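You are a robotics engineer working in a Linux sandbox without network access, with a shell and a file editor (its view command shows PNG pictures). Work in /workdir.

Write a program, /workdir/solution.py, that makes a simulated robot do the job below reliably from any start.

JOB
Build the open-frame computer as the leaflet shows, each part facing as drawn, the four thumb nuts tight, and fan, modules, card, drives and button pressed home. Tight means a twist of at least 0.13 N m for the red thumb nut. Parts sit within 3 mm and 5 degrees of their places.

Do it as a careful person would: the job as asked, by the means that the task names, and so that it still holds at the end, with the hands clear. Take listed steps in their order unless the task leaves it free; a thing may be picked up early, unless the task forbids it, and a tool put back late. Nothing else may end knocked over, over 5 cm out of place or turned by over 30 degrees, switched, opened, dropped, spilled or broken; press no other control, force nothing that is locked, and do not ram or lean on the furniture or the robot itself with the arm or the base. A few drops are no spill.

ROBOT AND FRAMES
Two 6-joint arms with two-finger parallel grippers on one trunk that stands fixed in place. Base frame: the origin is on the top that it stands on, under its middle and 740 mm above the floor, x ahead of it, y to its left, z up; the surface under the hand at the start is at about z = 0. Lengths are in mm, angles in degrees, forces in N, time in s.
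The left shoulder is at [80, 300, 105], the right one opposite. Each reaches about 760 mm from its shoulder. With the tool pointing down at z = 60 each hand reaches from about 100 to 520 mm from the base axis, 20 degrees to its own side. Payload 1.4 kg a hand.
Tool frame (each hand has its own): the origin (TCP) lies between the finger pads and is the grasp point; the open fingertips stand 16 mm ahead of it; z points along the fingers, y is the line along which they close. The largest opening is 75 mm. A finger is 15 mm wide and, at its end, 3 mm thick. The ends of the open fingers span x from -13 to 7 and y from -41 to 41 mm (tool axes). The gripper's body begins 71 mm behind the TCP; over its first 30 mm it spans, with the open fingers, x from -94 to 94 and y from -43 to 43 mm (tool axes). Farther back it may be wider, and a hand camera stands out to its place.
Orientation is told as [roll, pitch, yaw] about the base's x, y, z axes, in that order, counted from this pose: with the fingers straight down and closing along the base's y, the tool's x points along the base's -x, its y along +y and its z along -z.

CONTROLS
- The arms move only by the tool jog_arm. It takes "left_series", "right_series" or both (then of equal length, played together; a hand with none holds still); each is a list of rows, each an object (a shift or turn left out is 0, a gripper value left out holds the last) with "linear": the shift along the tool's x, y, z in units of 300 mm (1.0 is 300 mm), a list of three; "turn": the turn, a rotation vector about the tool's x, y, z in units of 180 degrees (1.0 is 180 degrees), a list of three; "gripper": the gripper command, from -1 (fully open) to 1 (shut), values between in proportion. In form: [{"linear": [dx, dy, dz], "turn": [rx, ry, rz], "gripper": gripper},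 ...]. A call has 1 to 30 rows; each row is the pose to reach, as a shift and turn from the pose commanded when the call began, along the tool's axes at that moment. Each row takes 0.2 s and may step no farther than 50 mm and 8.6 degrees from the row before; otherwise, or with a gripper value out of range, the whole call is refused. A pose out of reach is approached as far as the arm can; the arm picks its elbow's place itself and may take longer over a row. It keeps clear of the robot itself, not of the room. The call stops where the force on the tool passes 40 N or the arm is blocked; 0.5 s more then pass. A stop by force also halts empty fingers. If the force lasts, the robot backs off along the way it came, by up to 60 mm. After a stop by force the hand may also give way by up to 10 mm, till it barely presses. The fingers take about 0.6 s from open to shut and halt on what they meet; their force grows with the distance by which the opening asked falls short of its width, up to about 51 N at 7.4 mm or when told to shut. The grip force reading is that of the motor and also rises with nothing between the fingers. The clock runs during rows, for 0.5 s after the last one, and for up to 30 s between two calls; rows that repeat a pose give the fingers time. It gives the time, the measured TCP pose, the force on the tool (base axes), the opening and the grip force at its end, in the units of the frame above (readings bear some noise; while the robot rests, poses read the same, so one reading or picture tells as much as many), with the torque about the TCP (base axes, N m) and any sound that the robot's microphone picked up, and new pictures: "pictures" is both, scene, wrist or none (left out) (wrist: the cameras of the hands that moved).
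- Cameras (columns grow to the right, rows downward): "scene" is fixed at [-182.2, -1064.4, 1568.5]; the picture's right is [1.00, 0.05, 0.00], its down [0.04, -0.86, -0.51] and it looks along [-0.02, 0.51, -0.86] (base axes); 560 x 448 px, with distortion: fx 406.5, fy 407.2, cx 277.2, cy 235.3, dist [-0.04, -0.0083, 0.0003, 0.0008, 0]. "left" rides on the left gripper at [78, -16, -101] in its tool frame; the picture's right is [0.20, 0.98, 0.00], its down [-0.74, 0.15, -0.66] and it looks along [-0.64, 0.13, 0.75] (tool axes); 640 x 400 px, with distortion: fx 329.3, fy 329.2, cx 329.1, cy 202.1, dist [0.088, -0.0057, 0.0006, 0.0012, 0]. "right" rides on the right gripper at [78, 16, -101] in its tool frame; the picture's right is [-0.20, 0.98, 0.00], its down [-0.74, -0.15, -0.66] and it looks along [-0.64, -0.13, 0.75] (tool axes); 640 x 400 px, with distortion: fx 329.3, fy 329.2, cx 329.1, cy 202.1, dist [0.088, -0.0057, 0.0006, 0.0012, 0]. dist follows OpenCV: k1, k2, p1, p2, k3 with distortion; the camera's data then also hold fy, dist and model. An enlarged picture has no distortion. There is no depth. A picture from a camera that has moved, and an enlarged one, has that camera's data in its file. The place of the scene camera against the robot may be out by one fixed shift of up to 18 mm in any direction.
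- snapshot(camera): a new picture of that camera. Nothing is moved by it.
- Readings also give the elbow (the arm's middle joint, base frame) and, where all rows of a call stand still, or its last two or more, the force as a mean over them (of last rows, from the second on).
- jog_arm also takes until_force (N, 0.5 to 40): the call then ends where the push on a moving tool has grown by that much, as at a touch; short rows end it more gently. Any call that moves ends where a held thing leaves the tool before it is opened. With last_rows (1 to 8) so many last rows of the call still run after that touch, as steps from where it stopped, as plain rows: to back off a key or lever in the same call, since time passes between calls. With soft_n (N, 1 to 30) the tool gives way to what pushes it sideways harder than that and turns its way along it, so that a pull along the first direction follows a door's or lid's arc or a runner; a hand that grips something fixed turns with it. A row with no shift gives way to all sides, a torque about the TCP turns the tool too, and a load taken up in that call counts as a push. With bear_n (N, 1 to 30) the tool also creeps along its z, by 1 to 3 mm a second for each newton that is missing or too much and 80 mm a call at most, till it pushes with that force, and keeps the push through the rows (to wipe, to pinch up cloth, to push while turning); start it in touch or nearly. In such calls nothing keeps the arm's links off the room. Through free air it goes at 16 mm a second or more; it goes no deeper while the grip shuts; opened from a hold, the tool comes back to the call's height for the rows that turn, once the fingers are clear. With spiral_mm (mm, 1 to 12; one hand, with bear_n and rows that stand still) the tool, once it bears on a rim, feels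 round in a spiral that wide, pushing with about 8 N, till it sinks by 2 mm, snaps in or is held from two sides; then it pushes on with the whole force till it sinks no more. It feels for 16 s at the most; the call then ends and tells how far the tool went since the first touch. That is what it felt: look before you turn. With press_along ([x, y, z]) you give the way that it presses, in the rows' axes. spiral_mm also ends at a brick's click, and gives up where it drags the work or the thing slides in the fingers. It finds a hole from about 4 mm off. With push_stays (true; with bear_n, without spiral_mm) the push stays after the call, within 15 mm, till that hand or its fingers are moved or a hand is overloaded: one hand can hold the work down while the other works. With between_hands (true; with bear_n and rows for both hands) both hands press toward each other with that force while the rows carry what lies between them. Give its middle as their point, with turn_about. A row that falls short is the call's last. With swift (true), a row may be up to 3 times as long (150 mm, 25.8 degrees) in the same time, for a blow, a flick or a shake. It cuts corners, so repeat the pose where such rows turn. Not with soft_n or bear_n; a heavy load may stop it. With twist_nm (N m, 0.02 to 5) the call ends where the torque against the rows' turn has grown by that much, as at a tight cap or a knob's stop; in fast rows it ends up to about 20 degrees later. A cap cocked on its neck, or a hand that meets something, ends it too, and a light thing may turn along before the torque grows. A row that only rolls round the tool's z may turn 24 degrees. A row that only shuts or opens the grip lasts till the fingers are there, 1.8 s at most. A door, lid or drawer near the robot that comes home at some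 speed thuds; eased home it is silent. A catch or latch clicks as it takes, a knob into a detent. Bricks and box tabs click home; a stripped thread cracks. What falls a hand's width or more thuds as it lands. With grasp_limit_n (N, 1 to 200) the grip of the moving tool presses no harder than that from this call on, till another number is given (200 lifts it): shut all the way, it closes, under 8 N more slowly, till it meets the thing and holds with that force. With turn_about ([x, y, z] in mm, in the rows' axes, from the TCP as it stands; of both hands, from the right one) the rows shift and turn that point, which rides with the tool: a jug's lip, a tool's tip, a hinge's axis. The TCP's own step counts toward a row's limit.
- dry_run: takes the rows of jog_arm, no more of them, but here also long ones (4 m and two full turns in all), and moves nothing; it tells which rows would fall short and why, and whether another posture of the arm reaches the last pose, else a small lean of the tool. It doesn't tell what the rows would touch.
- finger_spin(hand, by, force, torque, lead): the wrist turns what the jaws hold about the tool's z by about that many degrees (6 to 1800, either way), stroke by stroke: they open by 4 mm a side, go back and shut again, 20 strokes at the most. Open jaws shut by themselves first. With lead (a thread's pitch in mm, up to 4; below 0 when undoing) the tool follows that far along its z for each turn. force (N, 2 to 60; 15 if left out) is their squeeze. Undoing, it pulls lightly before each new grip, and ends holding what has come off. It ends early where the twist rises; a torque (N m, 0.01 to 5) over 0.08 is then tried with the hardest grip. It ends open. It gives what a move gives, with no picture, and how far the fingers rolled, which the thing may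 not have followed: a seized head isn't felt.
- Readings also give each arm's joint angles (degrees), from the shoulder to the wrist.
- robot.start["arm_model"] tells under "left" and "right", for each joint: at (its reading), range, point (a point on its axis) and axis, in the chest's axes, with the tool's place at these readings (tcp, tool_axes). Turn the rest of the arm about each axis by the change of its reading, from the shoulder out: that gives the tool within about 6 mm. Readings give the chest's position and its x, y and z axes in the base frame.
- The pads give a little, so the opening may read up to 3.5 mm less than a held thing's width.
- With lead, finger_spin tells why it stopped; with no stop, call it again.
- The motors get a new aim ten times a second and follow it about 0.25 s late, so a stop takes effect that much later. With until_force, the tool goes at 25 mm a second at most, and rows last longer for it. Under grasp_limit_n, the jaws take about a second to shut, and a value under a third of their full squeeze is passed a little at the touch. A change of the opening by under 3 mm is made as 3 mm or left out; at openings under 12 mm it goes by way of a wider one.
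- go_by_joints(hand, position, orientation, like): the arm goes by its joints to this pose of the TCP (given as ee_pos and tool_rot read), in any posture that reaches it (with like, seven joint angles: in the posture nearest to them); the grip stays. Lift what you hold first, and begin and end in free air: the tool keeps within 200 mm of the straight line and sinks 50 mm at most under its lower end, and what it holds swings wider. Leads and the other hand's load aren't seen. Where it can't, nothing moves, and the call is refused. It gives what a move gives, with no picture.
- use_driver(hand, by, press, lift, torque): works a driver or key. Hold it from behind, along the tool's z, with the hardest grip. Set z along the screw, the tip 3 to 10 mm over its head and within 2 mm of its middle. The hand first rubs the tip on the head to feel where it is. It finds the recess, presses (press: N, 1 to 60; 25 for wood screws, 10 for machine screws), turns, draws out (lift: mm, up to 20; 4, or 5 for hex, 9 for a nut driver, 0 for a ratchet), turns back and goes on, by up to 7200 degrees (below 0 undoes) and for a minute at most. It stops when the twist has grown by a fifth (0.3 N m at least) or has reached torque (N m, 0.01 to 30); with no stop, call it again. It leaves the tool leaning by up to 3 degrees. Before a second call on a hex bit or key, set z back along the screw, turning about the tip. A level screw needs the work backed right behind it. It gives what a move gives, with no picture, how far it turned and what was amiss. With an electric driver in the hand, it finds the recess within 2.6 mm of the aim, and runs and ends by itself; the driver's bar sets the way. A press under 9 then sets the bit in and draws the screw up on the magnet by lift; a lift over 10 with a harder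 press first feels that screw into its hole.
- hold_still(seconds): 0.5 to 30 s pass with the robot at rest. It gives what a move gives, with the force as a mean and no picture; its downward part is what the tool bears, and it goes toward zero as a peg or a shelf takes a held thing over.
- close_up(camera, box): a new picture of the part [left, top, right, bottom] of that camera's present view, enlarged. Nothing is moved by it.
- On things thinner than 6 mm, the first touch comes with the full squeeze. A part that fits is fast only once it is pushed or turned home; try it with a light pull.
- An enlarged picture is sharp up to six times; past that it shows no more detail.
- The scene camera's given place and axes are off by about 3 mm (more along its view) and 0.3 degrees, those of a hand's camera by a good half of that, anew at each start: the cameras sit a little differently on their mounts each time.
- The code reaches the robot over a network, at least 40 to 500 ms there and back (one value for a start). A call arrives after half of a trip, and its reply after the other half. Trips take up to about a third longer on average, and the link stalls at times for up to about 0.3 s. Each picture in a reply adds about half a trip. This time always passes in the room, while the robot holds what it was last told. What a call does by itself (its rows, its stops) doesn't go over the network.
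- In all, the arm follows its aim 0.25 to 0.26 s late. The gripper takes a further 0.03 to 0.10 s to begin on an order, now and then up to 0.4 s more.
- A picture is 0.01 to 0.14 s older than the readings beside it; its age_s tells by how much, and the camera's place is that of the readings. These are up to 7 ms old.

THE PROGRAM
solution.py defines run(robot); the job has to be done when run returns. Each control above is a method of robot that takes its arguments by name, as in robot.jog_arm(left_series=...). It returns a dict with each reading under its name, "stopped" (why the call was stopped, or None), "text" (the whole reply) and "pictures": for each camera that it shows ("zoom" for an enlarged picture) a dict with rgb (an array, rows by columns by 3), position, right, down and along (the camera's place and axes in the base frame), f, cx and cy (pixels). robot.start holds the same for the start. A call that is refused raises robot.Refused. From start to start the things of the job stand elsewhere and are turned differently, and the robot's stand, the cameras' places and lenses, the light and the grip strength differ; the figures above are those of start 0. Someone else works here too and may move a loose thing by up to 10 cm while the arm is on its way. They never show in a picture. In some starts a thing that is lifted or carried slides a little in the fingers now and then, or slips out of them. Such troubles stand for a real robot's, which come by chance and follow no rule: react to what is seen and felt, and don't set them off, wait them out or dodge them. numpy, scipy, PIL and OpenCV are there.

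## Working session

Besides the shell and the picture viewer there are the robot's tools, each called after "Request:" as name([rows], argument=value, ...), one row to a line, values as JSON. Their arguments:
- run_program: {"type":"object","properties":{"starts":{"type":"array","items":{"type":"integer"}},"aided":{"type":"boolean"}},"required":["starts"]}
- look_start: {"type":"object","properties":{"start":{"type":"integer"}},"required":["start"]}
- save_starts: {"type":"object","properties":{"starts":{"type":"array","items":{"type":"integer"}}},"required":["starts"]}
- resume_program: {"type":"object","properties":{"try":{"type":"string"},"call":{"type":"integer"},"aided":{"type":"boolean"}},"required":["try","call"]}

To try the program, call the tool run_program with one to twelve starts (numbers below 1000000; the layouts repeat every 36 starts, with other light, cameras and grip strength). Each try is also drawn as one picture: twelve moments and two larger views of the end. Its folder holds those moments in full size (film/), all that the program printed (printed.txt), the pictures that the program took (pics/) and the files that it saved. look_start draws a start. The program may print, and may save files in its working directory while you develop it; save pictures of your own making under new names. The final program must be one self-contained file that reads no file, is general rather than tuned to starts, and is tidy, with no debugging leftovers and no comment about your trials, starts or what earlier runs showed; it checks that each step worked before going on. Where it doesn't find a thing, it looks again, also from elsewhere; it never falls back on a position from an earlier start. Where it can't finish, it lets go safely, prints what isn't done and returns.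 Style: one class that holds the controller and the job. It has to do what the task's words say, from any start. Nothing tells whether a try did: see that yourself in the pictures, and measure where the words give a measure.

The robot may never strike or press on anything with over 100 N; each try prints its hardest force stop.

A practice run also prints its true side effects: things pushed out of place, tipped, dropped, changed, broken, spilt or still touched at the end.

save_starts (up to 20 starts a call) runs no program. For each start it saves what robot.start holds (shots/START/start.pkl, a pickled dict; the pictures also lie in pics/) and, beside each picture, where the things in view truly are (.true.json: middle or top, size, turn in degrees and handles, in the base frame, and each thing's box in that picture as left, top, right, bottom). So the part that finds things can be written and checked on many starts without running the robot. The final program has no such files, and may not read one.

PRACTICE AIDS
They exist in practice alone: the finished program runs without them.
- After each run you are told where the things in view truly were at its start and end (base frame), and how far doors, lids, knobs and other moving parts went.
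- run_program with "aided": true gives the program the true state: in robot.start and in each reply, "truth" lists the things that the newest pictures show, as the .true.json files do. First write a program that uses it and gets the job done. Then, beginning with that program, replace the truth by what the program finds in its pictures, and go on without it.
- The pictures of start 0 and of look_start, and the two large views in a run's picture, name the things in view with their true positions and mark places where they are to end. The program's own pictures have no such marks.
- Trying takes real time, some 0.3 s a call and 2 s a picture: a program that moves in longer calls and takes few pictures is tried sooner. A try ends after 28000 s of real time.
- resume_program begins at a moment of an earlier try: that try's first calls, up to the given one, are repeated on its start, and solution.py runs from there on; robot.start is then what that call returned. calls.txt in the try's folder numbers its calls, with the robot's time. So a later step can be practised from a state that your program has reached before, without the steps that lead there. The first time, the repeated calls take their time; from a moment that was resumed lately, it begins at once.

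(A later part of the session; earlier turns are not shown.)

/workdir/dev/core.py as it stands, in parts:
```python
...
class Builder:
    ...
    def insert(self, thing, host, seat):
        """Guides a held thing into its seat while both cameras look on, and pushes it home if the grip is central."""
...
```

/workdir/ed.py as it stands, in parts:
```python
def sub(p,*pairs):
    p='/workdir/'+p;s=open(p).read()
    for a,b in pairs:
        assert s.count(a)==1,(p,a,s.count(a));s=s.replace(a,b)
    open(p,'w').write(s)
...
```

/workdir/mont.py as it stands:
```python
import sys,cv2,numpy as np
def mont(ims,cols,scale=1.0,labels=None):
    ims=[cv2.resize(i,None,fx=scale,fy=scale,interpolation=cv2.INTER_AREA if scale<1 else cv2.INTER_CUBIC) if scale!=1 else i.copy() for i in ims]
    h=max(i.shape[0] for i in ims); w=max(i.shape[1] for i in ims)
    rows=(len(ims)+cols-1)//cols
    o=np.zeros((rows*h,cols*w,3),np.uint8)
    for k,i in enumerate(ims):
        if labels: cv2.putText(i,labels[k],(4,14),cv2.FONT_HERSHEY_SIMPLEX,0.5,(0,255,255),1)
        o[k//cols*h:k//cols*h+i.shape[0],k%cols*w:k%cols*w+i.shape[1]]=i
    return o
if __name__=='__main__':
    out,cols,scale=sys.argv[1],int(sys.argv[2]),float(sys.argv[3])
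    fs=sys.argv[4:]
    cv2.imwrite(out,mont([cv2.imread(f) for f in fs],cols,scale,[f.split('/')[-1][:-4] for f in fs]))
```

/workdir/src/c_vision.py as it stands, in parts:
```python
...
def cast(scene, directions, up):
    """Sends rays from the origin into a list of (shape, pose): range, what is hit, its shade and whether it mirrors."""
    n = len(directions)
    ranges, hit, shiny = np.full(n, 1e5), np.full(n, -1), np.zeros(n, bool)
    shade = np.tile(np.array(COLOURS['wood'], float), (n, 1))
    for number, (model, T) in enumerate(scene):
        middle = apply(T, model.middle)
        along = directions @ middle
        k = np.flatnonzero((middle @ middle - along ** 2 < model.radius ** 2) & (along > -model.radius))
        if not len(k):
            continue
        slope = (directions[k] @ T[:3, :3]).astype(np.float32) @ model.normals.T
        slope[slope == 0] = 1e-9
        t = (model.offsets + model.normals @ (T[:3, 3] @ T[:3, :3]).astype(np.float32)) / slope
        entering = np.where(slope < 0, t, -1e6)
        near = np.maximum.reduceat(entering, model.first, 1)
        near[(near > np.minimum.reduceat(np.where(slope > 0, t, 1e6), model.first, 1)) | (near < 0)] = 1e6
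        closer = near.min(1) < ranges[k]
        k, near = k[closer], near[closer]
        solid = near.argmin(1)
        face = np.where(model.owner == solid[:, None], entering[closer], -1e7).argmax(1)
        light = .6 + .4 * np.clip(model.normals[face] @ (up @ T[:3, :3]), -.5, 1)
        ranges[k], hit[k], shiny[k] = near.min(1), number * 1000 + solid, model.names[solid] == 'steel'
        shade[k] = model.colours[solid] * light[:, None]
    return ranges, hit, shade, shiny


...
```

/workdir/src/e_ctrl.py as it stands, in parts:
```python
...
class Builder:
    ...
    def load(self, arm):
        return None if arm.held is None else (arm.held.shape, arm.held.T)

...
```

```bash
cd /workdir && cat dev/harness.py see.py last.sh feas.py ed.py; nproc; free -g
```

```text
import sys,time,pickle,os
sys.path.insert(0,'/workdir/dev')
import core
from core import *
np.set_printoptions(precision=2,suppress=True,linewidth=220)
NAMES={'open frame':('frame',PLATE_Z-23),'green motherboard':('board',21.6-36),'white spacer':('spacer',-8),'red thumb nut':('nut',-10),'start button':('button',-12),'cpu chip':('chip',-2),
 'heat sink':('sink',-18),'heat sink fan':('fan',-8),'ram module':('module',-17),'graphics card':('card',-38),'solid-state drive':('drive',-50),'chip stand':('chip_stand',-7),
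 'module stand':('module_stand',-5),'card stand':('card_stand',-8),'drive stand':('drive_stand',-11),'motherboard rest':('board_stand',-10),'computer leaflet':('leaflet',-133)}
def tpose(t):
    k,dz=NAMES[t['name']];c=t['centre'];return k,at(c[0],c[1],c[2]+dz,t['yaw'])@at(y=2.9*(k=='card'))
def ypr(T): return np.r_[T[:3,3],Rotation.from_matrix(T[:3,:3]).as_euler('ZYX',degrees=True)]
def dd(s): return np.r_[s[:3],s[3:]/DEG]
core.ypr=ypr;core.dd=dd
def overlay(view,items,others,s=1.):
    o=(255*(view.rgb[...,::-1]/255.)**.75).astype(np.uint8);o=cv2.resize(o,None,fx=s,fy=s,interpolation=cv2.INTER_CUBIC) if s!=1 else o.copy()
    for m,M in items:
        e=visible_edges(view,m,M,[x for x in others if not np.allclose(x[1],M,atol=4) or x[0] is not m],900)
        if not len(e.u): continue
        off,q=edge_candidates(view,e,3,.8,3);good=(q*(np.abs(off)<1.3)).max(1)>.3
        for u,g in zip(e.u,good): cv2.circle(o,tuple(np.round(((u+.5)*s-.5)*8).astype(int)),6,(0,255,255) if g else (255,0,255),-1,cv2.LINE_AA,3)
    return o
class Spy:
    def __init__(s,r): sys.stdout=open('log.txt','w',1);s.r=r;s.start=r.start;s.Refused=r.Refused;s.truth=r.start.get('truth');s.n=0;s.t={};s.time=0
    def __getattr__(s,name):
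        f=getattr(s.r,name)
        def g(**k):
            t=time.time();o=f(**k);s.n+=1;s.t[name]=s.t.get(name,0)+time.time()-t;s.time=o.get('time',s.time)
            if o.get('pictures'): s.truth=o.get('truth')
            if o.get('stopped'): print('  STOP',s.n,name,o['stopped'])
            for kk in o:
                if kk not in s.start and not o.get('pictures') and 'mean force' not in kk and 'joints allow' not in kk: print('  KEY',s.n,kk,o[kk])
            for l in o.get('text','').split('\n'):
                if l and not l.startswith(('time','left_','right_','chest','stopped','heard')) and 'joints allow a turn' not in l and not o.get('pictures'): print('  #',s.n,l[:400])
            return o
        return g
class Dev(Builder):
    cheat=False;verbose=0
    def __init__(s,robot):
        s.views=[];s.calls=[];s.t0=time.time();s.tm={};super().__init__(Spy(robot))
    def say(s,*a): print(f'[{s.robot.n} {s.robot.time:.0f}s {time.time()-s.t0:.0f}r]',*a,flush=True)
    def call(s,control,**k):
        o=super().call(control,**k)
        s.calls.append(dict(n=s.robot.n,control=control,stopped=o.get('stopped'),opts={a:b for a,b in k.items() if 'series' not in a},arms=[dict(cmd=a.cmd,read=a.read,synced=a.synced,F=o[a.name+'_force'],M=o[a.name+'_ft_torque'],w=a.width,held=a.held and a.held.kind,moved=a.name+'_series' in k) for a in s.arms]))
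        return o
    def note(s,what,arm,thing=None):
        if what=='way':
            s.say('WAY',thing.kind,ypr(s.where(thing))[[0,1,3]].round(),round(float(arm.cost),1),[(a.name,int(k),ypr(PARTS[thing.kind].grips[k]@at(z=PAD)@DOWN).round().astype(int).tolist()) for a,k in getattr(arm,'holds',[])],'' if getattr(arm,'spot',None) is None else ypr(arm.spot)[[0,1,3]].round());return
        t,goal=s.aim;s.say(' ',what,t.kind,dd(between(goal(0),s.where(t))),'F',s.reply[arm.name+'_force'],'w',arm.width,f'v{len(s.views)-1}')
    def settle(s,arm,T,goal,allowed,*a,**k):
        n=s.robot.n;e0=dd(between(goal,s.tool(arm)@T));r=super().settle(arm,T,goal,allowed,*a,**k)
        if s.verbose and s.robot.n>n: s.say('   settle',r,s.robot.n-n,e0,'->',dd(between(goal,s.tool(arm)@T)))
        return r
    def checkpoint(s,name):
        d={k:v for k,v in s.__dict__.items() if k not in('robot','views','calls','t0','tm','reply','aim')}
        d['reply']={k:v for k,v in s.reply.items() if k!='pictures'};d['n']=s.robot.n;d['time']=s.robot.time
        pickle.dump(d,open(f'ck_{s.robot.n}.pkl','wb'));s.say('CHECKPOINT',name)
    @classmethod
    def restore(c,robot,run,n):
        import glob
        s=c.__new__(c);d=pickle.load(open(glob.glob(f'/workdir/runs/{run}*')[0]+f'/ck_{n}.pkl','rb'));s.robot=Spy(robot);s.robot.n=d.pop('n');s.robot.time=d.pop('time')
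        s.__dict__.update(d);s.views=[];s.calls=[];s.t0=time.time();s.tm={}
        for t in s.things: t.shape=SHAPES[t.kind];t.placed|=t.kind=='frame'
        s.__dict__.pop('verbose',0);s.snapped=False
        if run<'033':
            for t in s.all_of('card'): t.T=t.T@at(y=2.9)
        for a in s.arms: a.__dict__.setdefault('stickiness',np.ones((2,6)));a.drift=slice(a.states.stop-6,a.states.stop)
        return s
    def take(s,arm,point=None,size=60.):
        v=super().take(arm,point,size);v.no=len(s.views);v.truth=s.robot.truth
        s.views.append(dict(jpg=cv2.imencode('.png',v.rgb)[1],f=v.f,centre=v.centre,valid=np.packbits(v.valid),arm=arm.name,width=arm.width,mount=arm.mount,read=arm.read,cmd=arm.cmd,up=v.up,call=s.robot.n,truth=v.truth,fits=[],
            camera=s.tool(arm)@arm.mount,other=(s.partner(arm).width,s.tool(s.partner(arm))),things=[(t.kind,s.where(t)) for t in s.things]))
        return v
    def measure(s,view,thing,*a,**k):
        t=time.time();prior=inv(s.tool(view.arm)@view.arm.mount)@s.where(thing);f=super().measure(view,thing,*a,**k);s.tm['fit']=s.tm.get('fit',0)+time.time()-t
        r=s.views[view.no];r['camera']=s.tool(view.arm)@view.arm.mount;r['things']=[(t.kind,s.where(t)) for t in s.things]
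        if f is not None:
            r['fits'].append((thing.kind,f.M,float(f.score),bool(f.good),prior))
            if s.verbose>1 or (s.verbose and not f.good): print(f'    v{view.no} {thing.kind} score {f.score:.2f} n {f.count:.0f} step',dd(f.step),'' if f.good else 'BAD')
        return f
    def route(s,*a,**k):
        t=time.time();p=super().route(*a,**k);s.tm['route']=s.tm.get('route',0)+time.time()-t
        if p is None: s.say('NO ROUTE',a[0].name,s.joints(a[0]),a[1])
        return p
    def discover(s,view,*a,**k):
        if not s.cheat: return super().discover(view,*a,**k)
        for t in view.truth or []:
            if t['name'] not in NAMES: continue
            k,T=tpose(t)
            if not any(o.kind==k and norm(o.T[:2,3]-T[:2,3])<15 for o in s.things):
                s.add_thing(k,T,spread([1,1,3 if k=='frame' else .3],[3,.3,1] if k=='module' else [.15,2 if k=='card' else .15,1]) if k!='leaflet' else spread(10,3))
        for t in sorted(s.things,key=lambda t:-t.shape.radius):
            if t.kind!='leaflet': s.measure(view,t)
    def truth_of(s,kind): return [tpose(t)[1] for t in s.robot.truth or [] if t['name'] in NAMES and NAMES[t['name']][0]==kind]
    def dump(s):
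        pickle.dump(dict(views=s.views,calls=s.calls,things=[(t.kind,s.where(t)) for t in s.things],errors=[a.errors for a in s.arms]),open('log.pkl','wb'))
        s.say('times',{k:round(v) for k,v in {**s.robot.t,**s.tm}.items()})
def load_view(r):
    rgb=cv2.imdecode(r['jpg'],1);v=Record(rgb=rgb,f=r['f'],centre=r['centre'],valid=np.unpackbits(r['valid'])[:rgb.size//3].reshape(rgb.shape[:2])>0,blurred={},up=r['up'])
    v.gripper=gripper_shape(r['width']);v.scene=[(v.gripper,inv(r['mount']))]+([(gripper_shape(r['other'][0]),inv(r['camera'])@r['other'][1])] if 'other' in r else [])+[(SHAPES[k],inv(r['camera'])@T) for k,T in r['things']];return v
def put(b,kind,host,seat):
    t=b.bring([t for t in b.all_of(kind) if not t.placed],b.where(host)@seat);arm=t.holder;b.say('held',ypr(inv(t.T@PARTS[t.kind].grips[arm.grip])),arm.width)
    b.insert(t,host,seat)
    if PARTS[kind].snaps and not b.snapped: b.press_home(t,host,seat)
    b.say('truth',[ypr(inv(b.where(host))@T)[:4] for T in b.truth_of(kind) if norm(T[:2,3]-t.T[:2,3])<15],'est',ypr(inv(host.T)@t.T),b.snapped);return t
# see.py RUN cols scale ids...  (ids: n, a-b; 'c' prefix picks by call range; plain=1 env hides overlay)
import sys,glob;sys.path.insert(0,'/workdir/dev')
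from harness import *
from mont import mont
D=pickle.load(open(glob.glob('/workdir/runs/'+sys.argv[1]+'*')[0]+'/log.pkl','rb'));ids=[];V=D['views']
for a in sys.argv[4:]:
    if a[0]=='c': lo,hi=map(int,a[1:].split('-'));ids+=[i for i,r in enumerate(V) if lo<=r['call']<=hi]
    elif a[0]=='-': ids+=list(range(len(V)))[int(a):]
    else: ids+=list(range(int(a.split('-')[0]),int(a.split('-')[-1])+1))
ims=[];lab=[]
for i in ids:
    r=V[i];v=load_view(r);items=[(SHAPES[f[0]],f[1]) for f in r['fits']] if not os.environ.get('all') else v.scene[1:]
    ims.append(np.ascontiguousarray(overlay(v,[] if os.environ.get('plain') else items,v.scene)[::-1,::-1]));lab.append(f"{i} c{r['call']} {r['arm'][0]} "+' '.join(f"{f[0][:4]}{f[2]:.2f}{'' if f[3] else '!'}" for f in r['fits'][:5]))
cv2.imwrite('/tmp/m.png',mont(ims,int(sys.argv[2]),float(sys.argv[3]),lab))
#!/bin/bash
cat $(ls -d /workdir/runs/${1}* | tail -1)/log.txt | cut -c1-${2:-190}
import sys,glob,json;sys.path.insert(0,'/workdir/dev')
from harness import *
class Fake:
    def __init__(s,n): s.start=pickle.load(open(f'/workdir/shots/{n}/start.pkl','rb'))
def world(n,seed=None):
    b=Builder(Fake(n));rng=np.random.default_rng(n if seed is None else seed)
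    for f in glob.glob(f'/workdir/shots/{n}/pics/*.true.json'):
        J=json.load(open(f));J=J if isinstance(J,list) else J['things']
        for t in J:
            if t['name'] in NAMES:
                k,T=tpose(t)
                if not any(o.kind==k and norm(o.T[:2,3]-T[:2,3])<5 for o in b.things): b.add_thing(k,T,spread(1,1))
    for a in b.arms: a.errors[OFFSET]=rng.normal(size=6)*[1,1.5,2,2.5,2,3];a.read=a.cmd=b.parking(a);a.width=0
    return b
if __name__=='__main__':
  for n in map(int,sys.argv[1:]):
    b=world(n);fr=b.all_of('frame')[0];bo=b.all_of('board')[0];out=[]
    from collections import Counter
    c=Counter(t.kind for t in b.things);miss={k:v-c[k] for k,v in dict(spacer=4,nut=4,module=2,drive=2,card=1,chip=1,sink=1,fan=1,button=1,leaflet=1).items() if c[k]<v}
    B=at(BOARD_X,0,17.6)
    steps=[('spacer',at(BOARD_X+x,y,0)) for x,y in HOLES]+[('board',B)]+[('nut',B@at(*p)) for p in HOLES[:2]]+[('chip',B@at(*SOCKET,3)),('sink',B@at(*SOCKET,7.4))]+[('nut',B@at(*p,13.7)) for p in POSTS]+[('fan',B@at(*SOCKET,37))]+[('module',B@at(*p)) for p in SLOTS]+[('card',B@at(*CARD_SLOT)),('button',at(*RING,3))]+[('drive',at(*p)) for p in BAYS[::-1]]
    for kind,S in steps:
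        G=fr.T@S;loose=[t for t in b.all_of(kind) if not t.placed]
        if not loose: continue
        t0=time.time();way,t=b.best_way(loose,G);c=way.cost
        if c<np.inf: s=f'{kind[:3]}:'+''.join(a.name[0] for a,k in way.holds)+('' if way.spot is None else 'T')+f'{c:.0f}'+(f'({time.time()-t0:.0f}s)' if time.time()-t0>3 else '')
        else:
            f=lambda st:''.join(x for i,x in enumerate('LR') if cheapest(st[0][i],lambda k:st[1](i,k)[0])[1]<np.inf) or '!!'
            s=f'[{kind[:3].upper()} {f(b.outset(t))}>{f(b.station(t,G,True))}]'
        t.T=G;t.placed=True
        if kind=='nut': s+='/%d'%max(b.stroke(a,t,G)[0] for a in b.arms)
        out.append(s)
    print(n,ypr(fr.T)[[0,1,3]].round(),miss or '',' '.join(out),flush=True)
def sub(p,*pairs):
    p='/workdir/'+p;s=open(p).read()
    for a,b in pairs:
        assert s.count(a)==1,(p,a,s.count(a));s=s.replace(a,b)
    open(p,'w').write(s)
def method(p,name,new):
    """replace the method/function `name` by new text"""
    import re
    p='/workdir/'+p;s=open(p).read();m=re.search(r'^( *)def '+name+r'\(',s,re.M);ind=m.group(1)
    e=re.search(r'^ {0,%d}\S'%len(ind),s[s.index('\n',m.start())+1:],re.M);end=len(s) if e is None else s.index('\n',m.start())+1+e.start()
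    tail=s[m.start():end];gap=tail[len(tail.rstrip('\n')):]
    open(p,'w').write(s[:m.start()]+(new.strip('\n')+gap if new else '')+s[end:])
2
               total        used        free      shared  buff/cache   available
Mem:               3           0           3           0           0           3
Swap:              0           0           0
```

Request:
resume_program(try="032_start21", call=1030, aided=true)

```text
start 21: the program ran to its end; ended at 2031 s after 165 calls; force stops 0; side effects: none; picture: runs/034_start21/film.png
truly, at the start (base frame, mm): open frame middle [304.0, 52.0, 23.0], turned -88.0 degrees; green motherboard middle [305.0, 353.0, 36.0], turned -89.0 degrees; white spacer middle [496.0, -165.0, 8.0], turned 57.0 degrees; white spacer middle [415.0, -162.0, 8.0], turned 138.0 degrees; red thumb nut middle [393.0, -204.0, 10.0], turned -73.0 degrees; red thumb nut middle [389.0, -319.0, 10.0], turned -37.0 degrees; heat sink fan middle [272.0, 607.0, 8.0], turned 88.0 degrees; ram module middle [529.0, 335.0, 21.0], turned -121.0 degrees; ram module middle [562.0, 315.0, 21.0], turned -121.0 degrees; graphics card middle [280.0, -466.0, 42.0], turned -117.0 degrees; solid-state drive middle [409.0, 527.0, 54.0], turned -111.0 degrees; solid-state drive middle [423.0, 565.0, 54.0], turned -111.0 degrees; start button middle [483.0, -120.0, 12.0], turned 91.0 degrees; module stand middle [546.0, 325.0, 5.0], turned -121.0 degrees; card stand middle [283.0, -469.0, 8.0], turned -117.0 degrees; drive stand middle [416.0, 546.0, 11.0], turned -111.0 degrees
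truly, at the end (base frame, mm): open frame middle [303.0, 52.0, 23.0], turned -88.0 degrees; green motherboard middle [301.0, 104.0, 48.0], turned -88.0 degrees; white spacer middle [382.0, 207.0, 24.0], turned 77.0 degrees; white spacer middle [221.0, 196.0, 24.0], turned -130.0 degrees; cpu chip middle [310.0, 83.0, 39.0], turned -88.0 degrees; heat sink middle [310.0, 83.0, 59.0], turned -89.0 degrees; red thumb nut middle [308.0, 138.0, 58.0], turned -152.0 degrees; red thumb nut middle [382.0, 12.0, 44.0], turned -167.0 degrees; red thumb nut middle [222.0, 196.0, 44.0], turned -42.0 degrees; heat sink fan middle [310.0, 83.0, 79.0], turned 1.0 degrees; ram module middle [240.0, 86.0, 51.0], turned -88.0 degrees; ram module middle [260.0, 87.0, 51.0], turned -88.0 degrees; graphics card middle [282.0, -467.0, 42.0], turned -116.0 degrees; start button middle [483.0, -120.0, 12.0], turned 91.0 degrees; motherboard rest middle [305.0, 353.0, 10.0], turned -89.0 degrees; module stand middle [547.0, 324.0, 5.0], turned -121.0 degrees
```

```bash
cd /workdir && ./last.sh 034
```

```text
[1030 1779s 0r] WAY module [ 564.  316. -121.] 5.9 [('left', 194, [54, 0, 26, 0, 0, 0])] 
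[1048 1809s 11r] held [-1.46  0.05 -1.89 -0.12 -0.29 -0.07] 5.8
[1075 1847s 52r]   settled module [ 1.46  0.5  13.1  -0.43 -0.71 -0.35] F [0.7, -1.2, 0.0] w 5.8 v16
[1078 1850s 57r]   dipped module [-0.94 -0.16  4.91 -2.25  0.9  -1.  ] F [-1.8, 2.7, 4.3] w 5.8 v18
[1079 1854s 60r]   pressed module [-1.87  1.11  3.58 -2.33  1.17 -0.82] F [-1.2, 2.2, 6.9] w 5.8 v18
[1082 1855s 64r]   down module [-0.88 -0.14  3.93 -2.43  1.52 -0.69] F [-1.8, 2.0, 2.8] w 5.8 v20
[1086 1860s 68r]   released module [ 2.71 -2.07  5.14 -2.49  1.24 -1.36] F [-0.7, 0.6, -1.2] w 13.7 v22
[1098 1882s 78r]   regrip module [-0.92  0.27  4.46 -2.33  1.87 -0.02] F [0.4, 0.5, -0.9] w 5.9 v26
  KEY 1100 heard snap
[1100 1886s 81r]   pressed module [-5.07 -1.3  -4.71 -3.47  3.58  0.06] F [0.0, -0.5, 28.1] w 5.8 v26
[1104 1890s 84r]   home module [-2.01 -0.29  0.12 -2.97  0.84  0.06] F [-0.4, 0.4, -1.7] w 13.8 v27
[1104 1890s 84r] truth [array([ 15.77, -40.63,   0.12,  -0.06])] est [ 13.99 -42.29   0.12   0.03   0.85  -2.97] True
[1104 1890s 84r] CHECKPOINT module
[1104 1890s 84r] WAY module [ 530.  336. -121.] 6.0 [('left', 194, [54, 0, 26, 0, 0, 0])] 
[1117 1907s 92r] held [-0.28  0.08  0.18 -0.23  0.2  -0.07] 5.9
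[1137 1938s 125r]   settled module [ 1.54  0.27 13.27  0.26 -0.25 -0.14] F [-0.7, 0.7, -0.7] w 5.9 v42
[1140 1942s 129r]   dipped module [-1.25  0.23  5.68 -0.41  1.65 -0.21] F [-1.7, 2.0, 4.9] w 5.9 v44
[1141 1945s 131r]   pressed module [-0.43  0.31  4.15 -0.59  2.02 -0.24] F [-1.0, 1.9, 8.6] w 5.9 v44
[1144 1946s 135r]   down module [-0.75 -0.02  4.43 -0.73  2.21 -0.31] F [-1.2, 2.0, 2.3] w 5.9 v46
[1148 1951s 139r]   released module [-1.16 -0.47  4.53 -1.27  2.39 -0.08] F [-0.4, 1.1, -1.1] w 13.9 v48
[1163 1975s 150r]   regrip module [-1.3   0.14  4.54 -1.33  2.48 -0.03] F [-0.1, 0.1, 0.1] w 5.9 v52
  KEY 1165 heard snap
[1165 1978s 154r]   pressed module [-6.08 -1.6  -4.74 -2.17  4.48  0.02] F [2.0, 1.1, 30.1] w 5.8 v52
[1169 1983s 157r]   home module [-2.46 -0.29  0.43 -1.65  0.86  0.13] F [0.9, -0.1, -0.9] w 13.8 v53
[1169 1983s 157r] truth [array([ 16.01, -61.66,   0.11,  -0.07])] est [ 13.54 -62.29   0.43   0.12   0.86  -1.65] True
[1169 1983s 157r] CHECKPOINT module
[1169 1983s 157r] WAY card [ 283. -470. -117.] 5.0 [('right', 94, [0, 0, 58, 90, -50, 0])] 
  STOP 1185 jog_arm stopped in row 6 (right hand): the held thing left the tool; the commanded pose is now the measured one
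  KEY 1185 stopped in row 6 (right hand) the held thing left the tool; the commanded pose is now the measured one
[1186 2008s 168r] held [-0.88  0.    0.81 -0.   -0.38  0.  ] 0.0
[1195 2026s 182r] FAIL card it cannot be made out in the hand
[1195 2026s 182r] times {'go_by_joints': 5, 'jog_arm': 86, 'snapshot': 7, 'close_up': 29, 'route': 3, 'fit': 47}
```

```bash
cd /workdir && python see.py 034 3 0.6 c1170-1190 && python - <<'E'
import pickle,sys
sys.path.insert(0,'dev')
from harness import *
D=pickle.load(open('runs/034_start21/log.pkl','rb'))
for c in D['calls']:
    if 1175<c['n']<1188: print(c['n'],c['control'],c['stopped'],c['arms'][1]['w'],c['arms'][1]['F'],c['arms'][1]['read'])
E
tail -30 runs/034_start21/calls.txt | cut -c1-200
```

```text
1176 jog_arm None 36.0 [-1.9, 0.3, -1.2] [-45.53 -45.37  60.61  23.41  11.15 -11.9 ]
1179 jog_arm None 36.0 [1.7, -0.7, 0.0] [-43.98 -40.05  61.7   17.06  10.66 -11.09]
1181 jog_arm None 36.0 [-0.1, -0.9, -0.7] [-42.52 -34.22  62.93  10.15   9.61 -10.42]
1183 jog_arm None 36.0 [1.3, -1.0, 0.2] [-42.43 -34.33  62.96   9.58   9.51 -10.34]
1184 jog_arm None 17.6 [1.7, -1.9, 0.0] [-42.43 -34.34  62.94   9.61   9.51 -10.34]
1185 jog_arm stopped in row 6 (right hand): the held thing left the tool; the commanded pose is now the measured one 0.0 [0.0, 0.6, -2.5] [-42.09 -36.55  57.44  13.9    9.56 -10.14]
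1187 go_by_joints None 0.0 [0.0, 1.2, -0.6] [-42.12 -36.43  57.42  14.     9.47 -10.15]
1166 1979.9 s jog_arm
1167 1980.9 s jog_arm
1168 1983.3 s jog_arm
1169 1983.3 s close_up
1170 1984.9 s go_by_joints
1171 1991.5 s jog_arm
1172 1992.6 s jog_arm
1173 1993.6 s jog_arm
1174 1994.3 s go_by_joints
1175 1997.5 s jog_arm
1176 1998.5 s jog_arm
1177 1998.6 s snapshot
1178 1999.0 s close_up
1179 2001.3 s jog_arm
1180 2001.3 s close_up
1181 2003.8 s jog_arm
1182 2003.9 s close_up
1183 2005.6 s jog_arm
1184 2006.5 s jog_arm
1185 2008.0 s jog_arm
1186 2008.0 s close_up
1187 2009.1 s go_by_joints
1188 2016.1 s jog_arm
1189 2019.3 s jog_arm
1190 2020.1 s go_by_joints
1191 2026.3 s jog_arm
1192 2026.4 s snapshot
1193 2028.1 s snapshot
1194 2029.7 s close_up
1195 2030.6 s close_up
```

View /tmp/m.png

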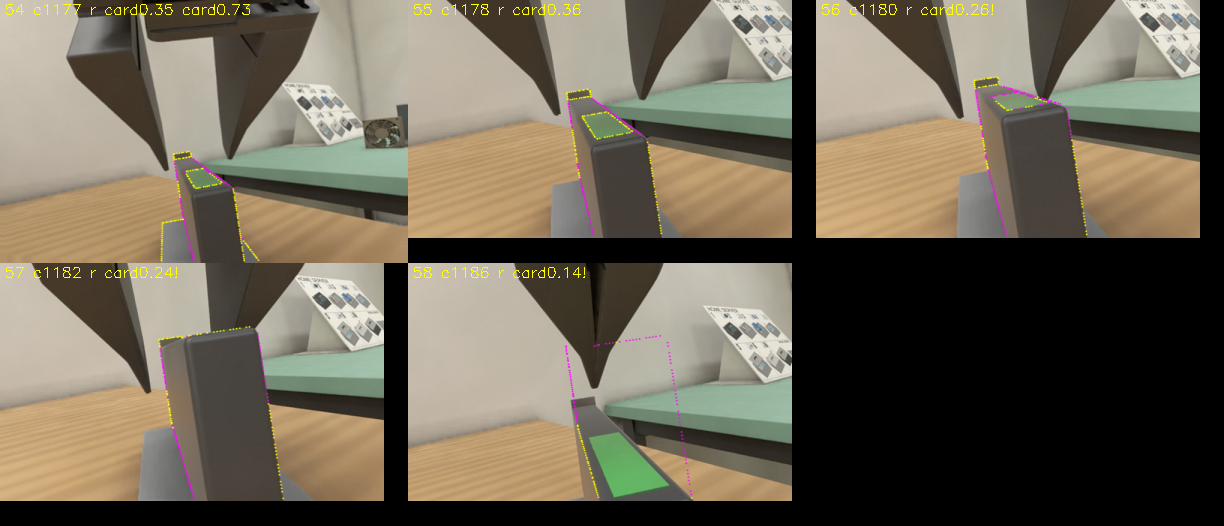

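```bash
cd /workdir && cat cal.py && python see.py 034 2 1 55 57 && python - <<'E'
import pickle,sys,glob
sys.path.insert(0,'dev')
from harness import *
for r in sorted(glob.glob('runs/03*')):
    try: D=pickle.load(open(r+'/log.pkl','rb'))
    except: continue
    print(r,[(i,round(f[2],2)) for i,v in enumerate(D['views']) for f in v['fits'] if f[0]=='card'])
E
```

```text
# cal.py kind : refines the numbers marked P(...) against logged views
import sys,glob,copy;sys.path.insert(0,'/workdir/dev')
from harness import *
from mont import mont
class Par:
    def __init__(s): s.d=np.zeros(60);s.i=0;s.v=[]
    def __call__(s,v):
        if len(s.v)<=s.i: s.v.append(v)
        s.i+=1;return v+s.d[s.i-1]
P=Par()
def B(x0,x1,y0,y1,z0,z1,*r): return prism(oblong(x0,x1,y0,y1),z0,z1,*r)
def card():
    h,top,bot,end=P(8.5),P(70.1),P(12),P(65.2);g=P(6.1);bx=P(9)
    s=[rounded(P(1.2),B(-h,h,-75,end,bot,top,'black')),B(-g,g,P(-68.9),P(-21),top,top+INK,'green',2),B(P(-9),bx,end,P(66.5),P(12),76,'steel',.5),B(-.8,.8,P(-42),P(42),0,bot,'yellow',.3)]
    face=at(h,yaw=90,roll=90);z,r1,r2=P(38.2),P(25.4),P(22.6)
    for y in(P(-40.5),P(22.4)): s+=[disc(y,z,r1,0,INK,'green',1,face),disc(y,z,r2,0,2*INK,'black',1,face)]
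    return s
def module():
    h,z,b=P(3.4),P(7.7),P(.7);g=P(3.55);e=P(66.5)
    return [rounded(b,B(-66.5,66.5,-h,h,z,34,'white')),rounded(b,B(P(31.5),P(61.5),-g,g,P(27),P(34.2),'purple',2)),B(-e,e,-.65,.65,P(0),z,'yellow',.3)]
def drive():
    h,z,b=P(3.5),P(6),P(.5);g=P(3.7);w=P(28.5)
    return [rounded(b,B(-h,h,-35,35,z,100,'blue')),rounded(b,B(-g,g,P(20.2),P(35.2),P(94),P(100.2),'orange',2)),B(-h,h,-35,P(23),P(0),z,'black',.5),B(-w,w,P(31),P(92),0,INK,'white',1,at(h,yaw=90,roll=90))]
def fan():
    t=15;c=P(23.6);r=P(2.2)
    return [box(0,0,56,56,P(0),t,'black'),disc(0,0,P(26.3),t,t+INK,'teal',.5),disc(0,0,P(8),t,P(t+.2),'white',2)]+[disc(c*a,c*b,r,t,t+INK,'hole',2) for a,b in CORNERS]
def button():
    a,b=P(13.2),P(21.4)
    return [disc(0,0,P(10),0,a,'black'),disc(0,0,13.5,a,b,'steel'),disc(0,0,P(9.55),b,P(23.4),'green')]
kind=sys.argv[1];make=globals()[kind];pre=at(y=2.9) if kind=='card' else EYE
def build(d):
    P.d=d;P.i=0;m=shape(make());return m
views=[]
for f in sorted(glob.glob('/workdir/runs/0[1-9]*/log.pkl')):
    n=int(f.split('/')[-2][:3])
    if n<11: continue
    try: D=pickle.load(open(f,'rb'))
    except Exception: continue
    for r in D['views']:
        for x in r['fits']:
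            if x[0]==kind and x[3] and x[2]>.4 and r['f']/norm(x[1][:3,3])>1.2: views.append((r,x[1]@(pre if n<=32 else EYE),x[2]))
eyes=np.array([apply(inv(M),(0,0,0)) for _,M,_ in views]);eyes=np.c_[eyes/norm(eyes)[:,None],[.3*np.log(r['f']/norm(M[:3,3])) for r,M,_ in views]];pick=[int(np.argmax([v[2] for v in views]))]
while len(pick)<min(36,len(views)): pick.append(int(cdist(eyes,eyes[pick]).min(1).argmax()))
print(len(views),'views');items=[]
for k in pick:
    r,M,_=views[k];v=load_view(r);items.append([v,M,[x for x in v.scene if not (x[0] is SHAPES[kind] and norm(x[1][:3,3]-M[:3,3])<15)]])
d=np.zeros(60);rng=np.random.default_rng(0);build(d);n=len(P.v)
for it in range(5):
    m=build(d);dE=[]
    for j in range(n):
        for h in(.002,-.002):
            e=build(d+h*np.eye(60)[j]).edges
            if e.shape==m.edges.shape: break
        dE.append((e-m.edges)[:,:7]/h)
    dE=np.array(dE);mi=copy.copy(m);mi.edges=m.edges.copy();mi.edges[:,9]=np.arange(len(m.edges));A=np.eye(n)/1.**2;b=-d[:n]/1.**2;sc=[]
    for item in items:
        v,M,o=item;f=fit(v,m,M,spread(1.,1.),o,rng)
        if f is None or f.score<.35: continue
        item[1]=M=f.M;sc.append(f.score);e=visible_edges(v,mi,M,o,500);fine=float(np.clip(v.f/900,.7,1.5));off,q=edge_candidates(v,e,5*fine,fine,4);idx=e.run.astype(int)
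        s=(2 if it<2 else 1)*fine;be=q*np.exp(-.5*(off/s)**2);t=be.sum(1);res=(be*off).sum(1)/(t+1e-9);w=t/(t+.15)/s**2
        K=(dE[:,idx,:3]*e.J[:,:3]).sum(2).T
        cyl=m.edges[idx,6]!=0
        if cyl.any():
            X=apply(M,m.edges[idx,:3]);side=np.sign(((e.u-project(v,X))*e.n).sum(1))*np.sign(m.edges[idx,6]);K+=(dE[:,idx,6]*cyl*side*v.f/e.depth).T
        run=m.edges[idx,9];R=run==np.unique(run)[:,None];fl=R@((.06*v.f/e.depth)**2+(.25*fine)**2)/R.sum(1);sh=R*w
        F=np.c_[e.J,K];W=F.T*w-(sh@F).T/(sh.sum(1)+1/fl)@sh;H=W@F;g=W@res;H[:6,:6]+=inv(spread(3,3));S=H[6:,:6]@inv(H[:6,:6])
        A+=H[6:,6:]-S@H[:6,6:];b+=g[6:]-S@g[:6]
    d[:n]+=np.linalg.solve(A,b);print(it,len(sc),np.mean(sc).round(3))
sd=np.sqrt(np.diag(inv(A)));print('  '.join(f'{v:g}->{v+x:.2f}({s:.2f})' for v,x,s in zip(P.v,d,sd)))
m=build(d);cv2.imwrite('/tmp/m.png',mont([np.ascontiguousarray(overlay(v,[(m,M)],o)[::-1,::-1]) for v,M,o in items[:12]],4,.6,['']*12))
runs/030_start21 [(0, 0.65), (62, 0.53)]
runs/031_start21 []
runs/032_start21 [(70, 0.4), (71, 0.37), (72, 0.36), (73, 0.37), (74, 0.44), (75, 0.58), (76, 0.45), (77, 0.57), (78, 0.49), (79, 0.5), (80, 0.46), (81, 0.46), (82, 0.47), (83, 0.41), (84, 0.43), (85, 0.49), (86, 0.46), (87, 0.52), (88, 0.43), (89, 0.53), (90, 0.41), (91, 0.61), (92, 0.45), (93, 0.64), (94, 0.46), (95, 0.63), (96, 0.44), (97, 0.64), (98, 0.46), (99, 0.7), (100, 0.51), (101, 0.56), (106, 0.22), (107, 0.5), (129, 0.25), (178, 0.51)]
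runs/033_start21 [(94, 0.36), (95, 0.37), (96, 0.23), (97, 0.29)]
runs/034_start21 [(54, 0.35), (55, 0.36), (56, 0.26), (57, 0.24), (58, 0.14), (59, 0.08), (60, 0.11), (61, 0.08), (62, 0.17)]
```

View /tmp/m.png

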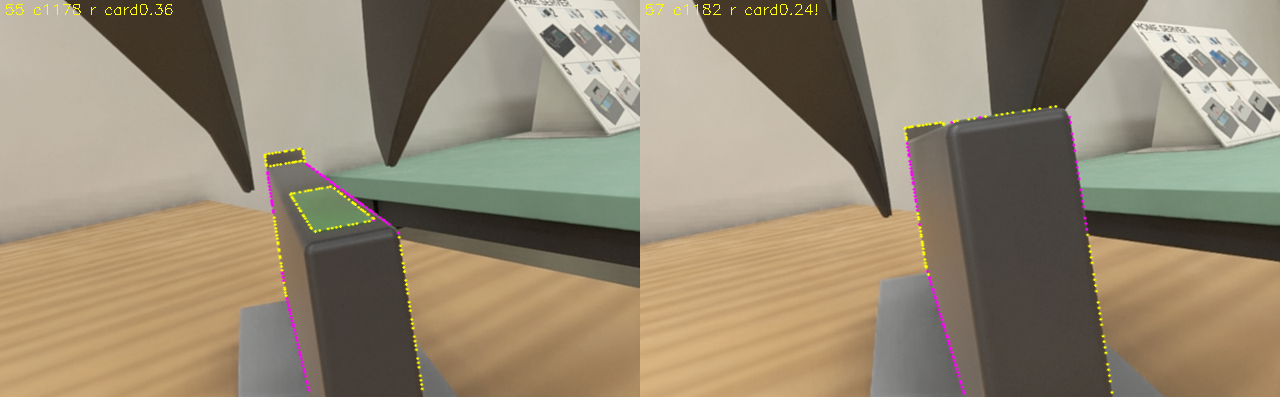

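```bash
cd /workdir && python - <<'E'
from ed import *
sub('src/c_vision.py',
("ranges, hit, shiny = np.full(n, 1e5), np.full(n, -1), np.zeros(n, bool)","ranges, hit, shiny = np.full(n, 1e5), np.full(n, -1), directions @ up > -.25"),
("        ranges[k], hit[k], shiny[k] = near.min(1), number * 1000 + solid, model.names[solid] == 'steel'\n",
"        ranges[k], hit[k] = near.min(1), number * 1000 + solid\n        shiny[k] = (model.names[solid] == 'steel') | (slope[closer][np.arange(len(k)), face] > -.2)\n"),
("its shade and whether it mirrors.","its shade and whether that is unsure."))
E
python - <<'E'
import cv2,sys
sys.path.insert(0,'/workdir')
from mont import mont
ims=[cv2.imread(f'/workdir/shots/{n}/pics/000_scene.png') for n in (3,14)]
cv2.imwrite('/tmp/m.png',mont(ims,2,1.3,['3','14']))
E
python -c "
import json;J=json.load(open('/workdir/shots/3/pics/000_scene.true.json'));J=J if isinstance(J,list) else J['things'];print(J[0]);print(sorted(set(t['name'] for t in J)))"
```

```text
{'name': 'open frame', 'centre': [344.0, 149.0, 23.0], 'size': [336.0, 196.0, 46.0], 'yaw': -96.0, 'tilt': 0, 'foot_top_z': [0.0, 46.0], 'box': [382, 218, 439, 262]}
['card stand', 'drive stand', 'graphics card', 'green motherboard', 'heat sink', 'heat sink fan', 'module stand', 'open frame', 'ram module', 'red thumb nut', 'solid-state drive', 'start button']
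```

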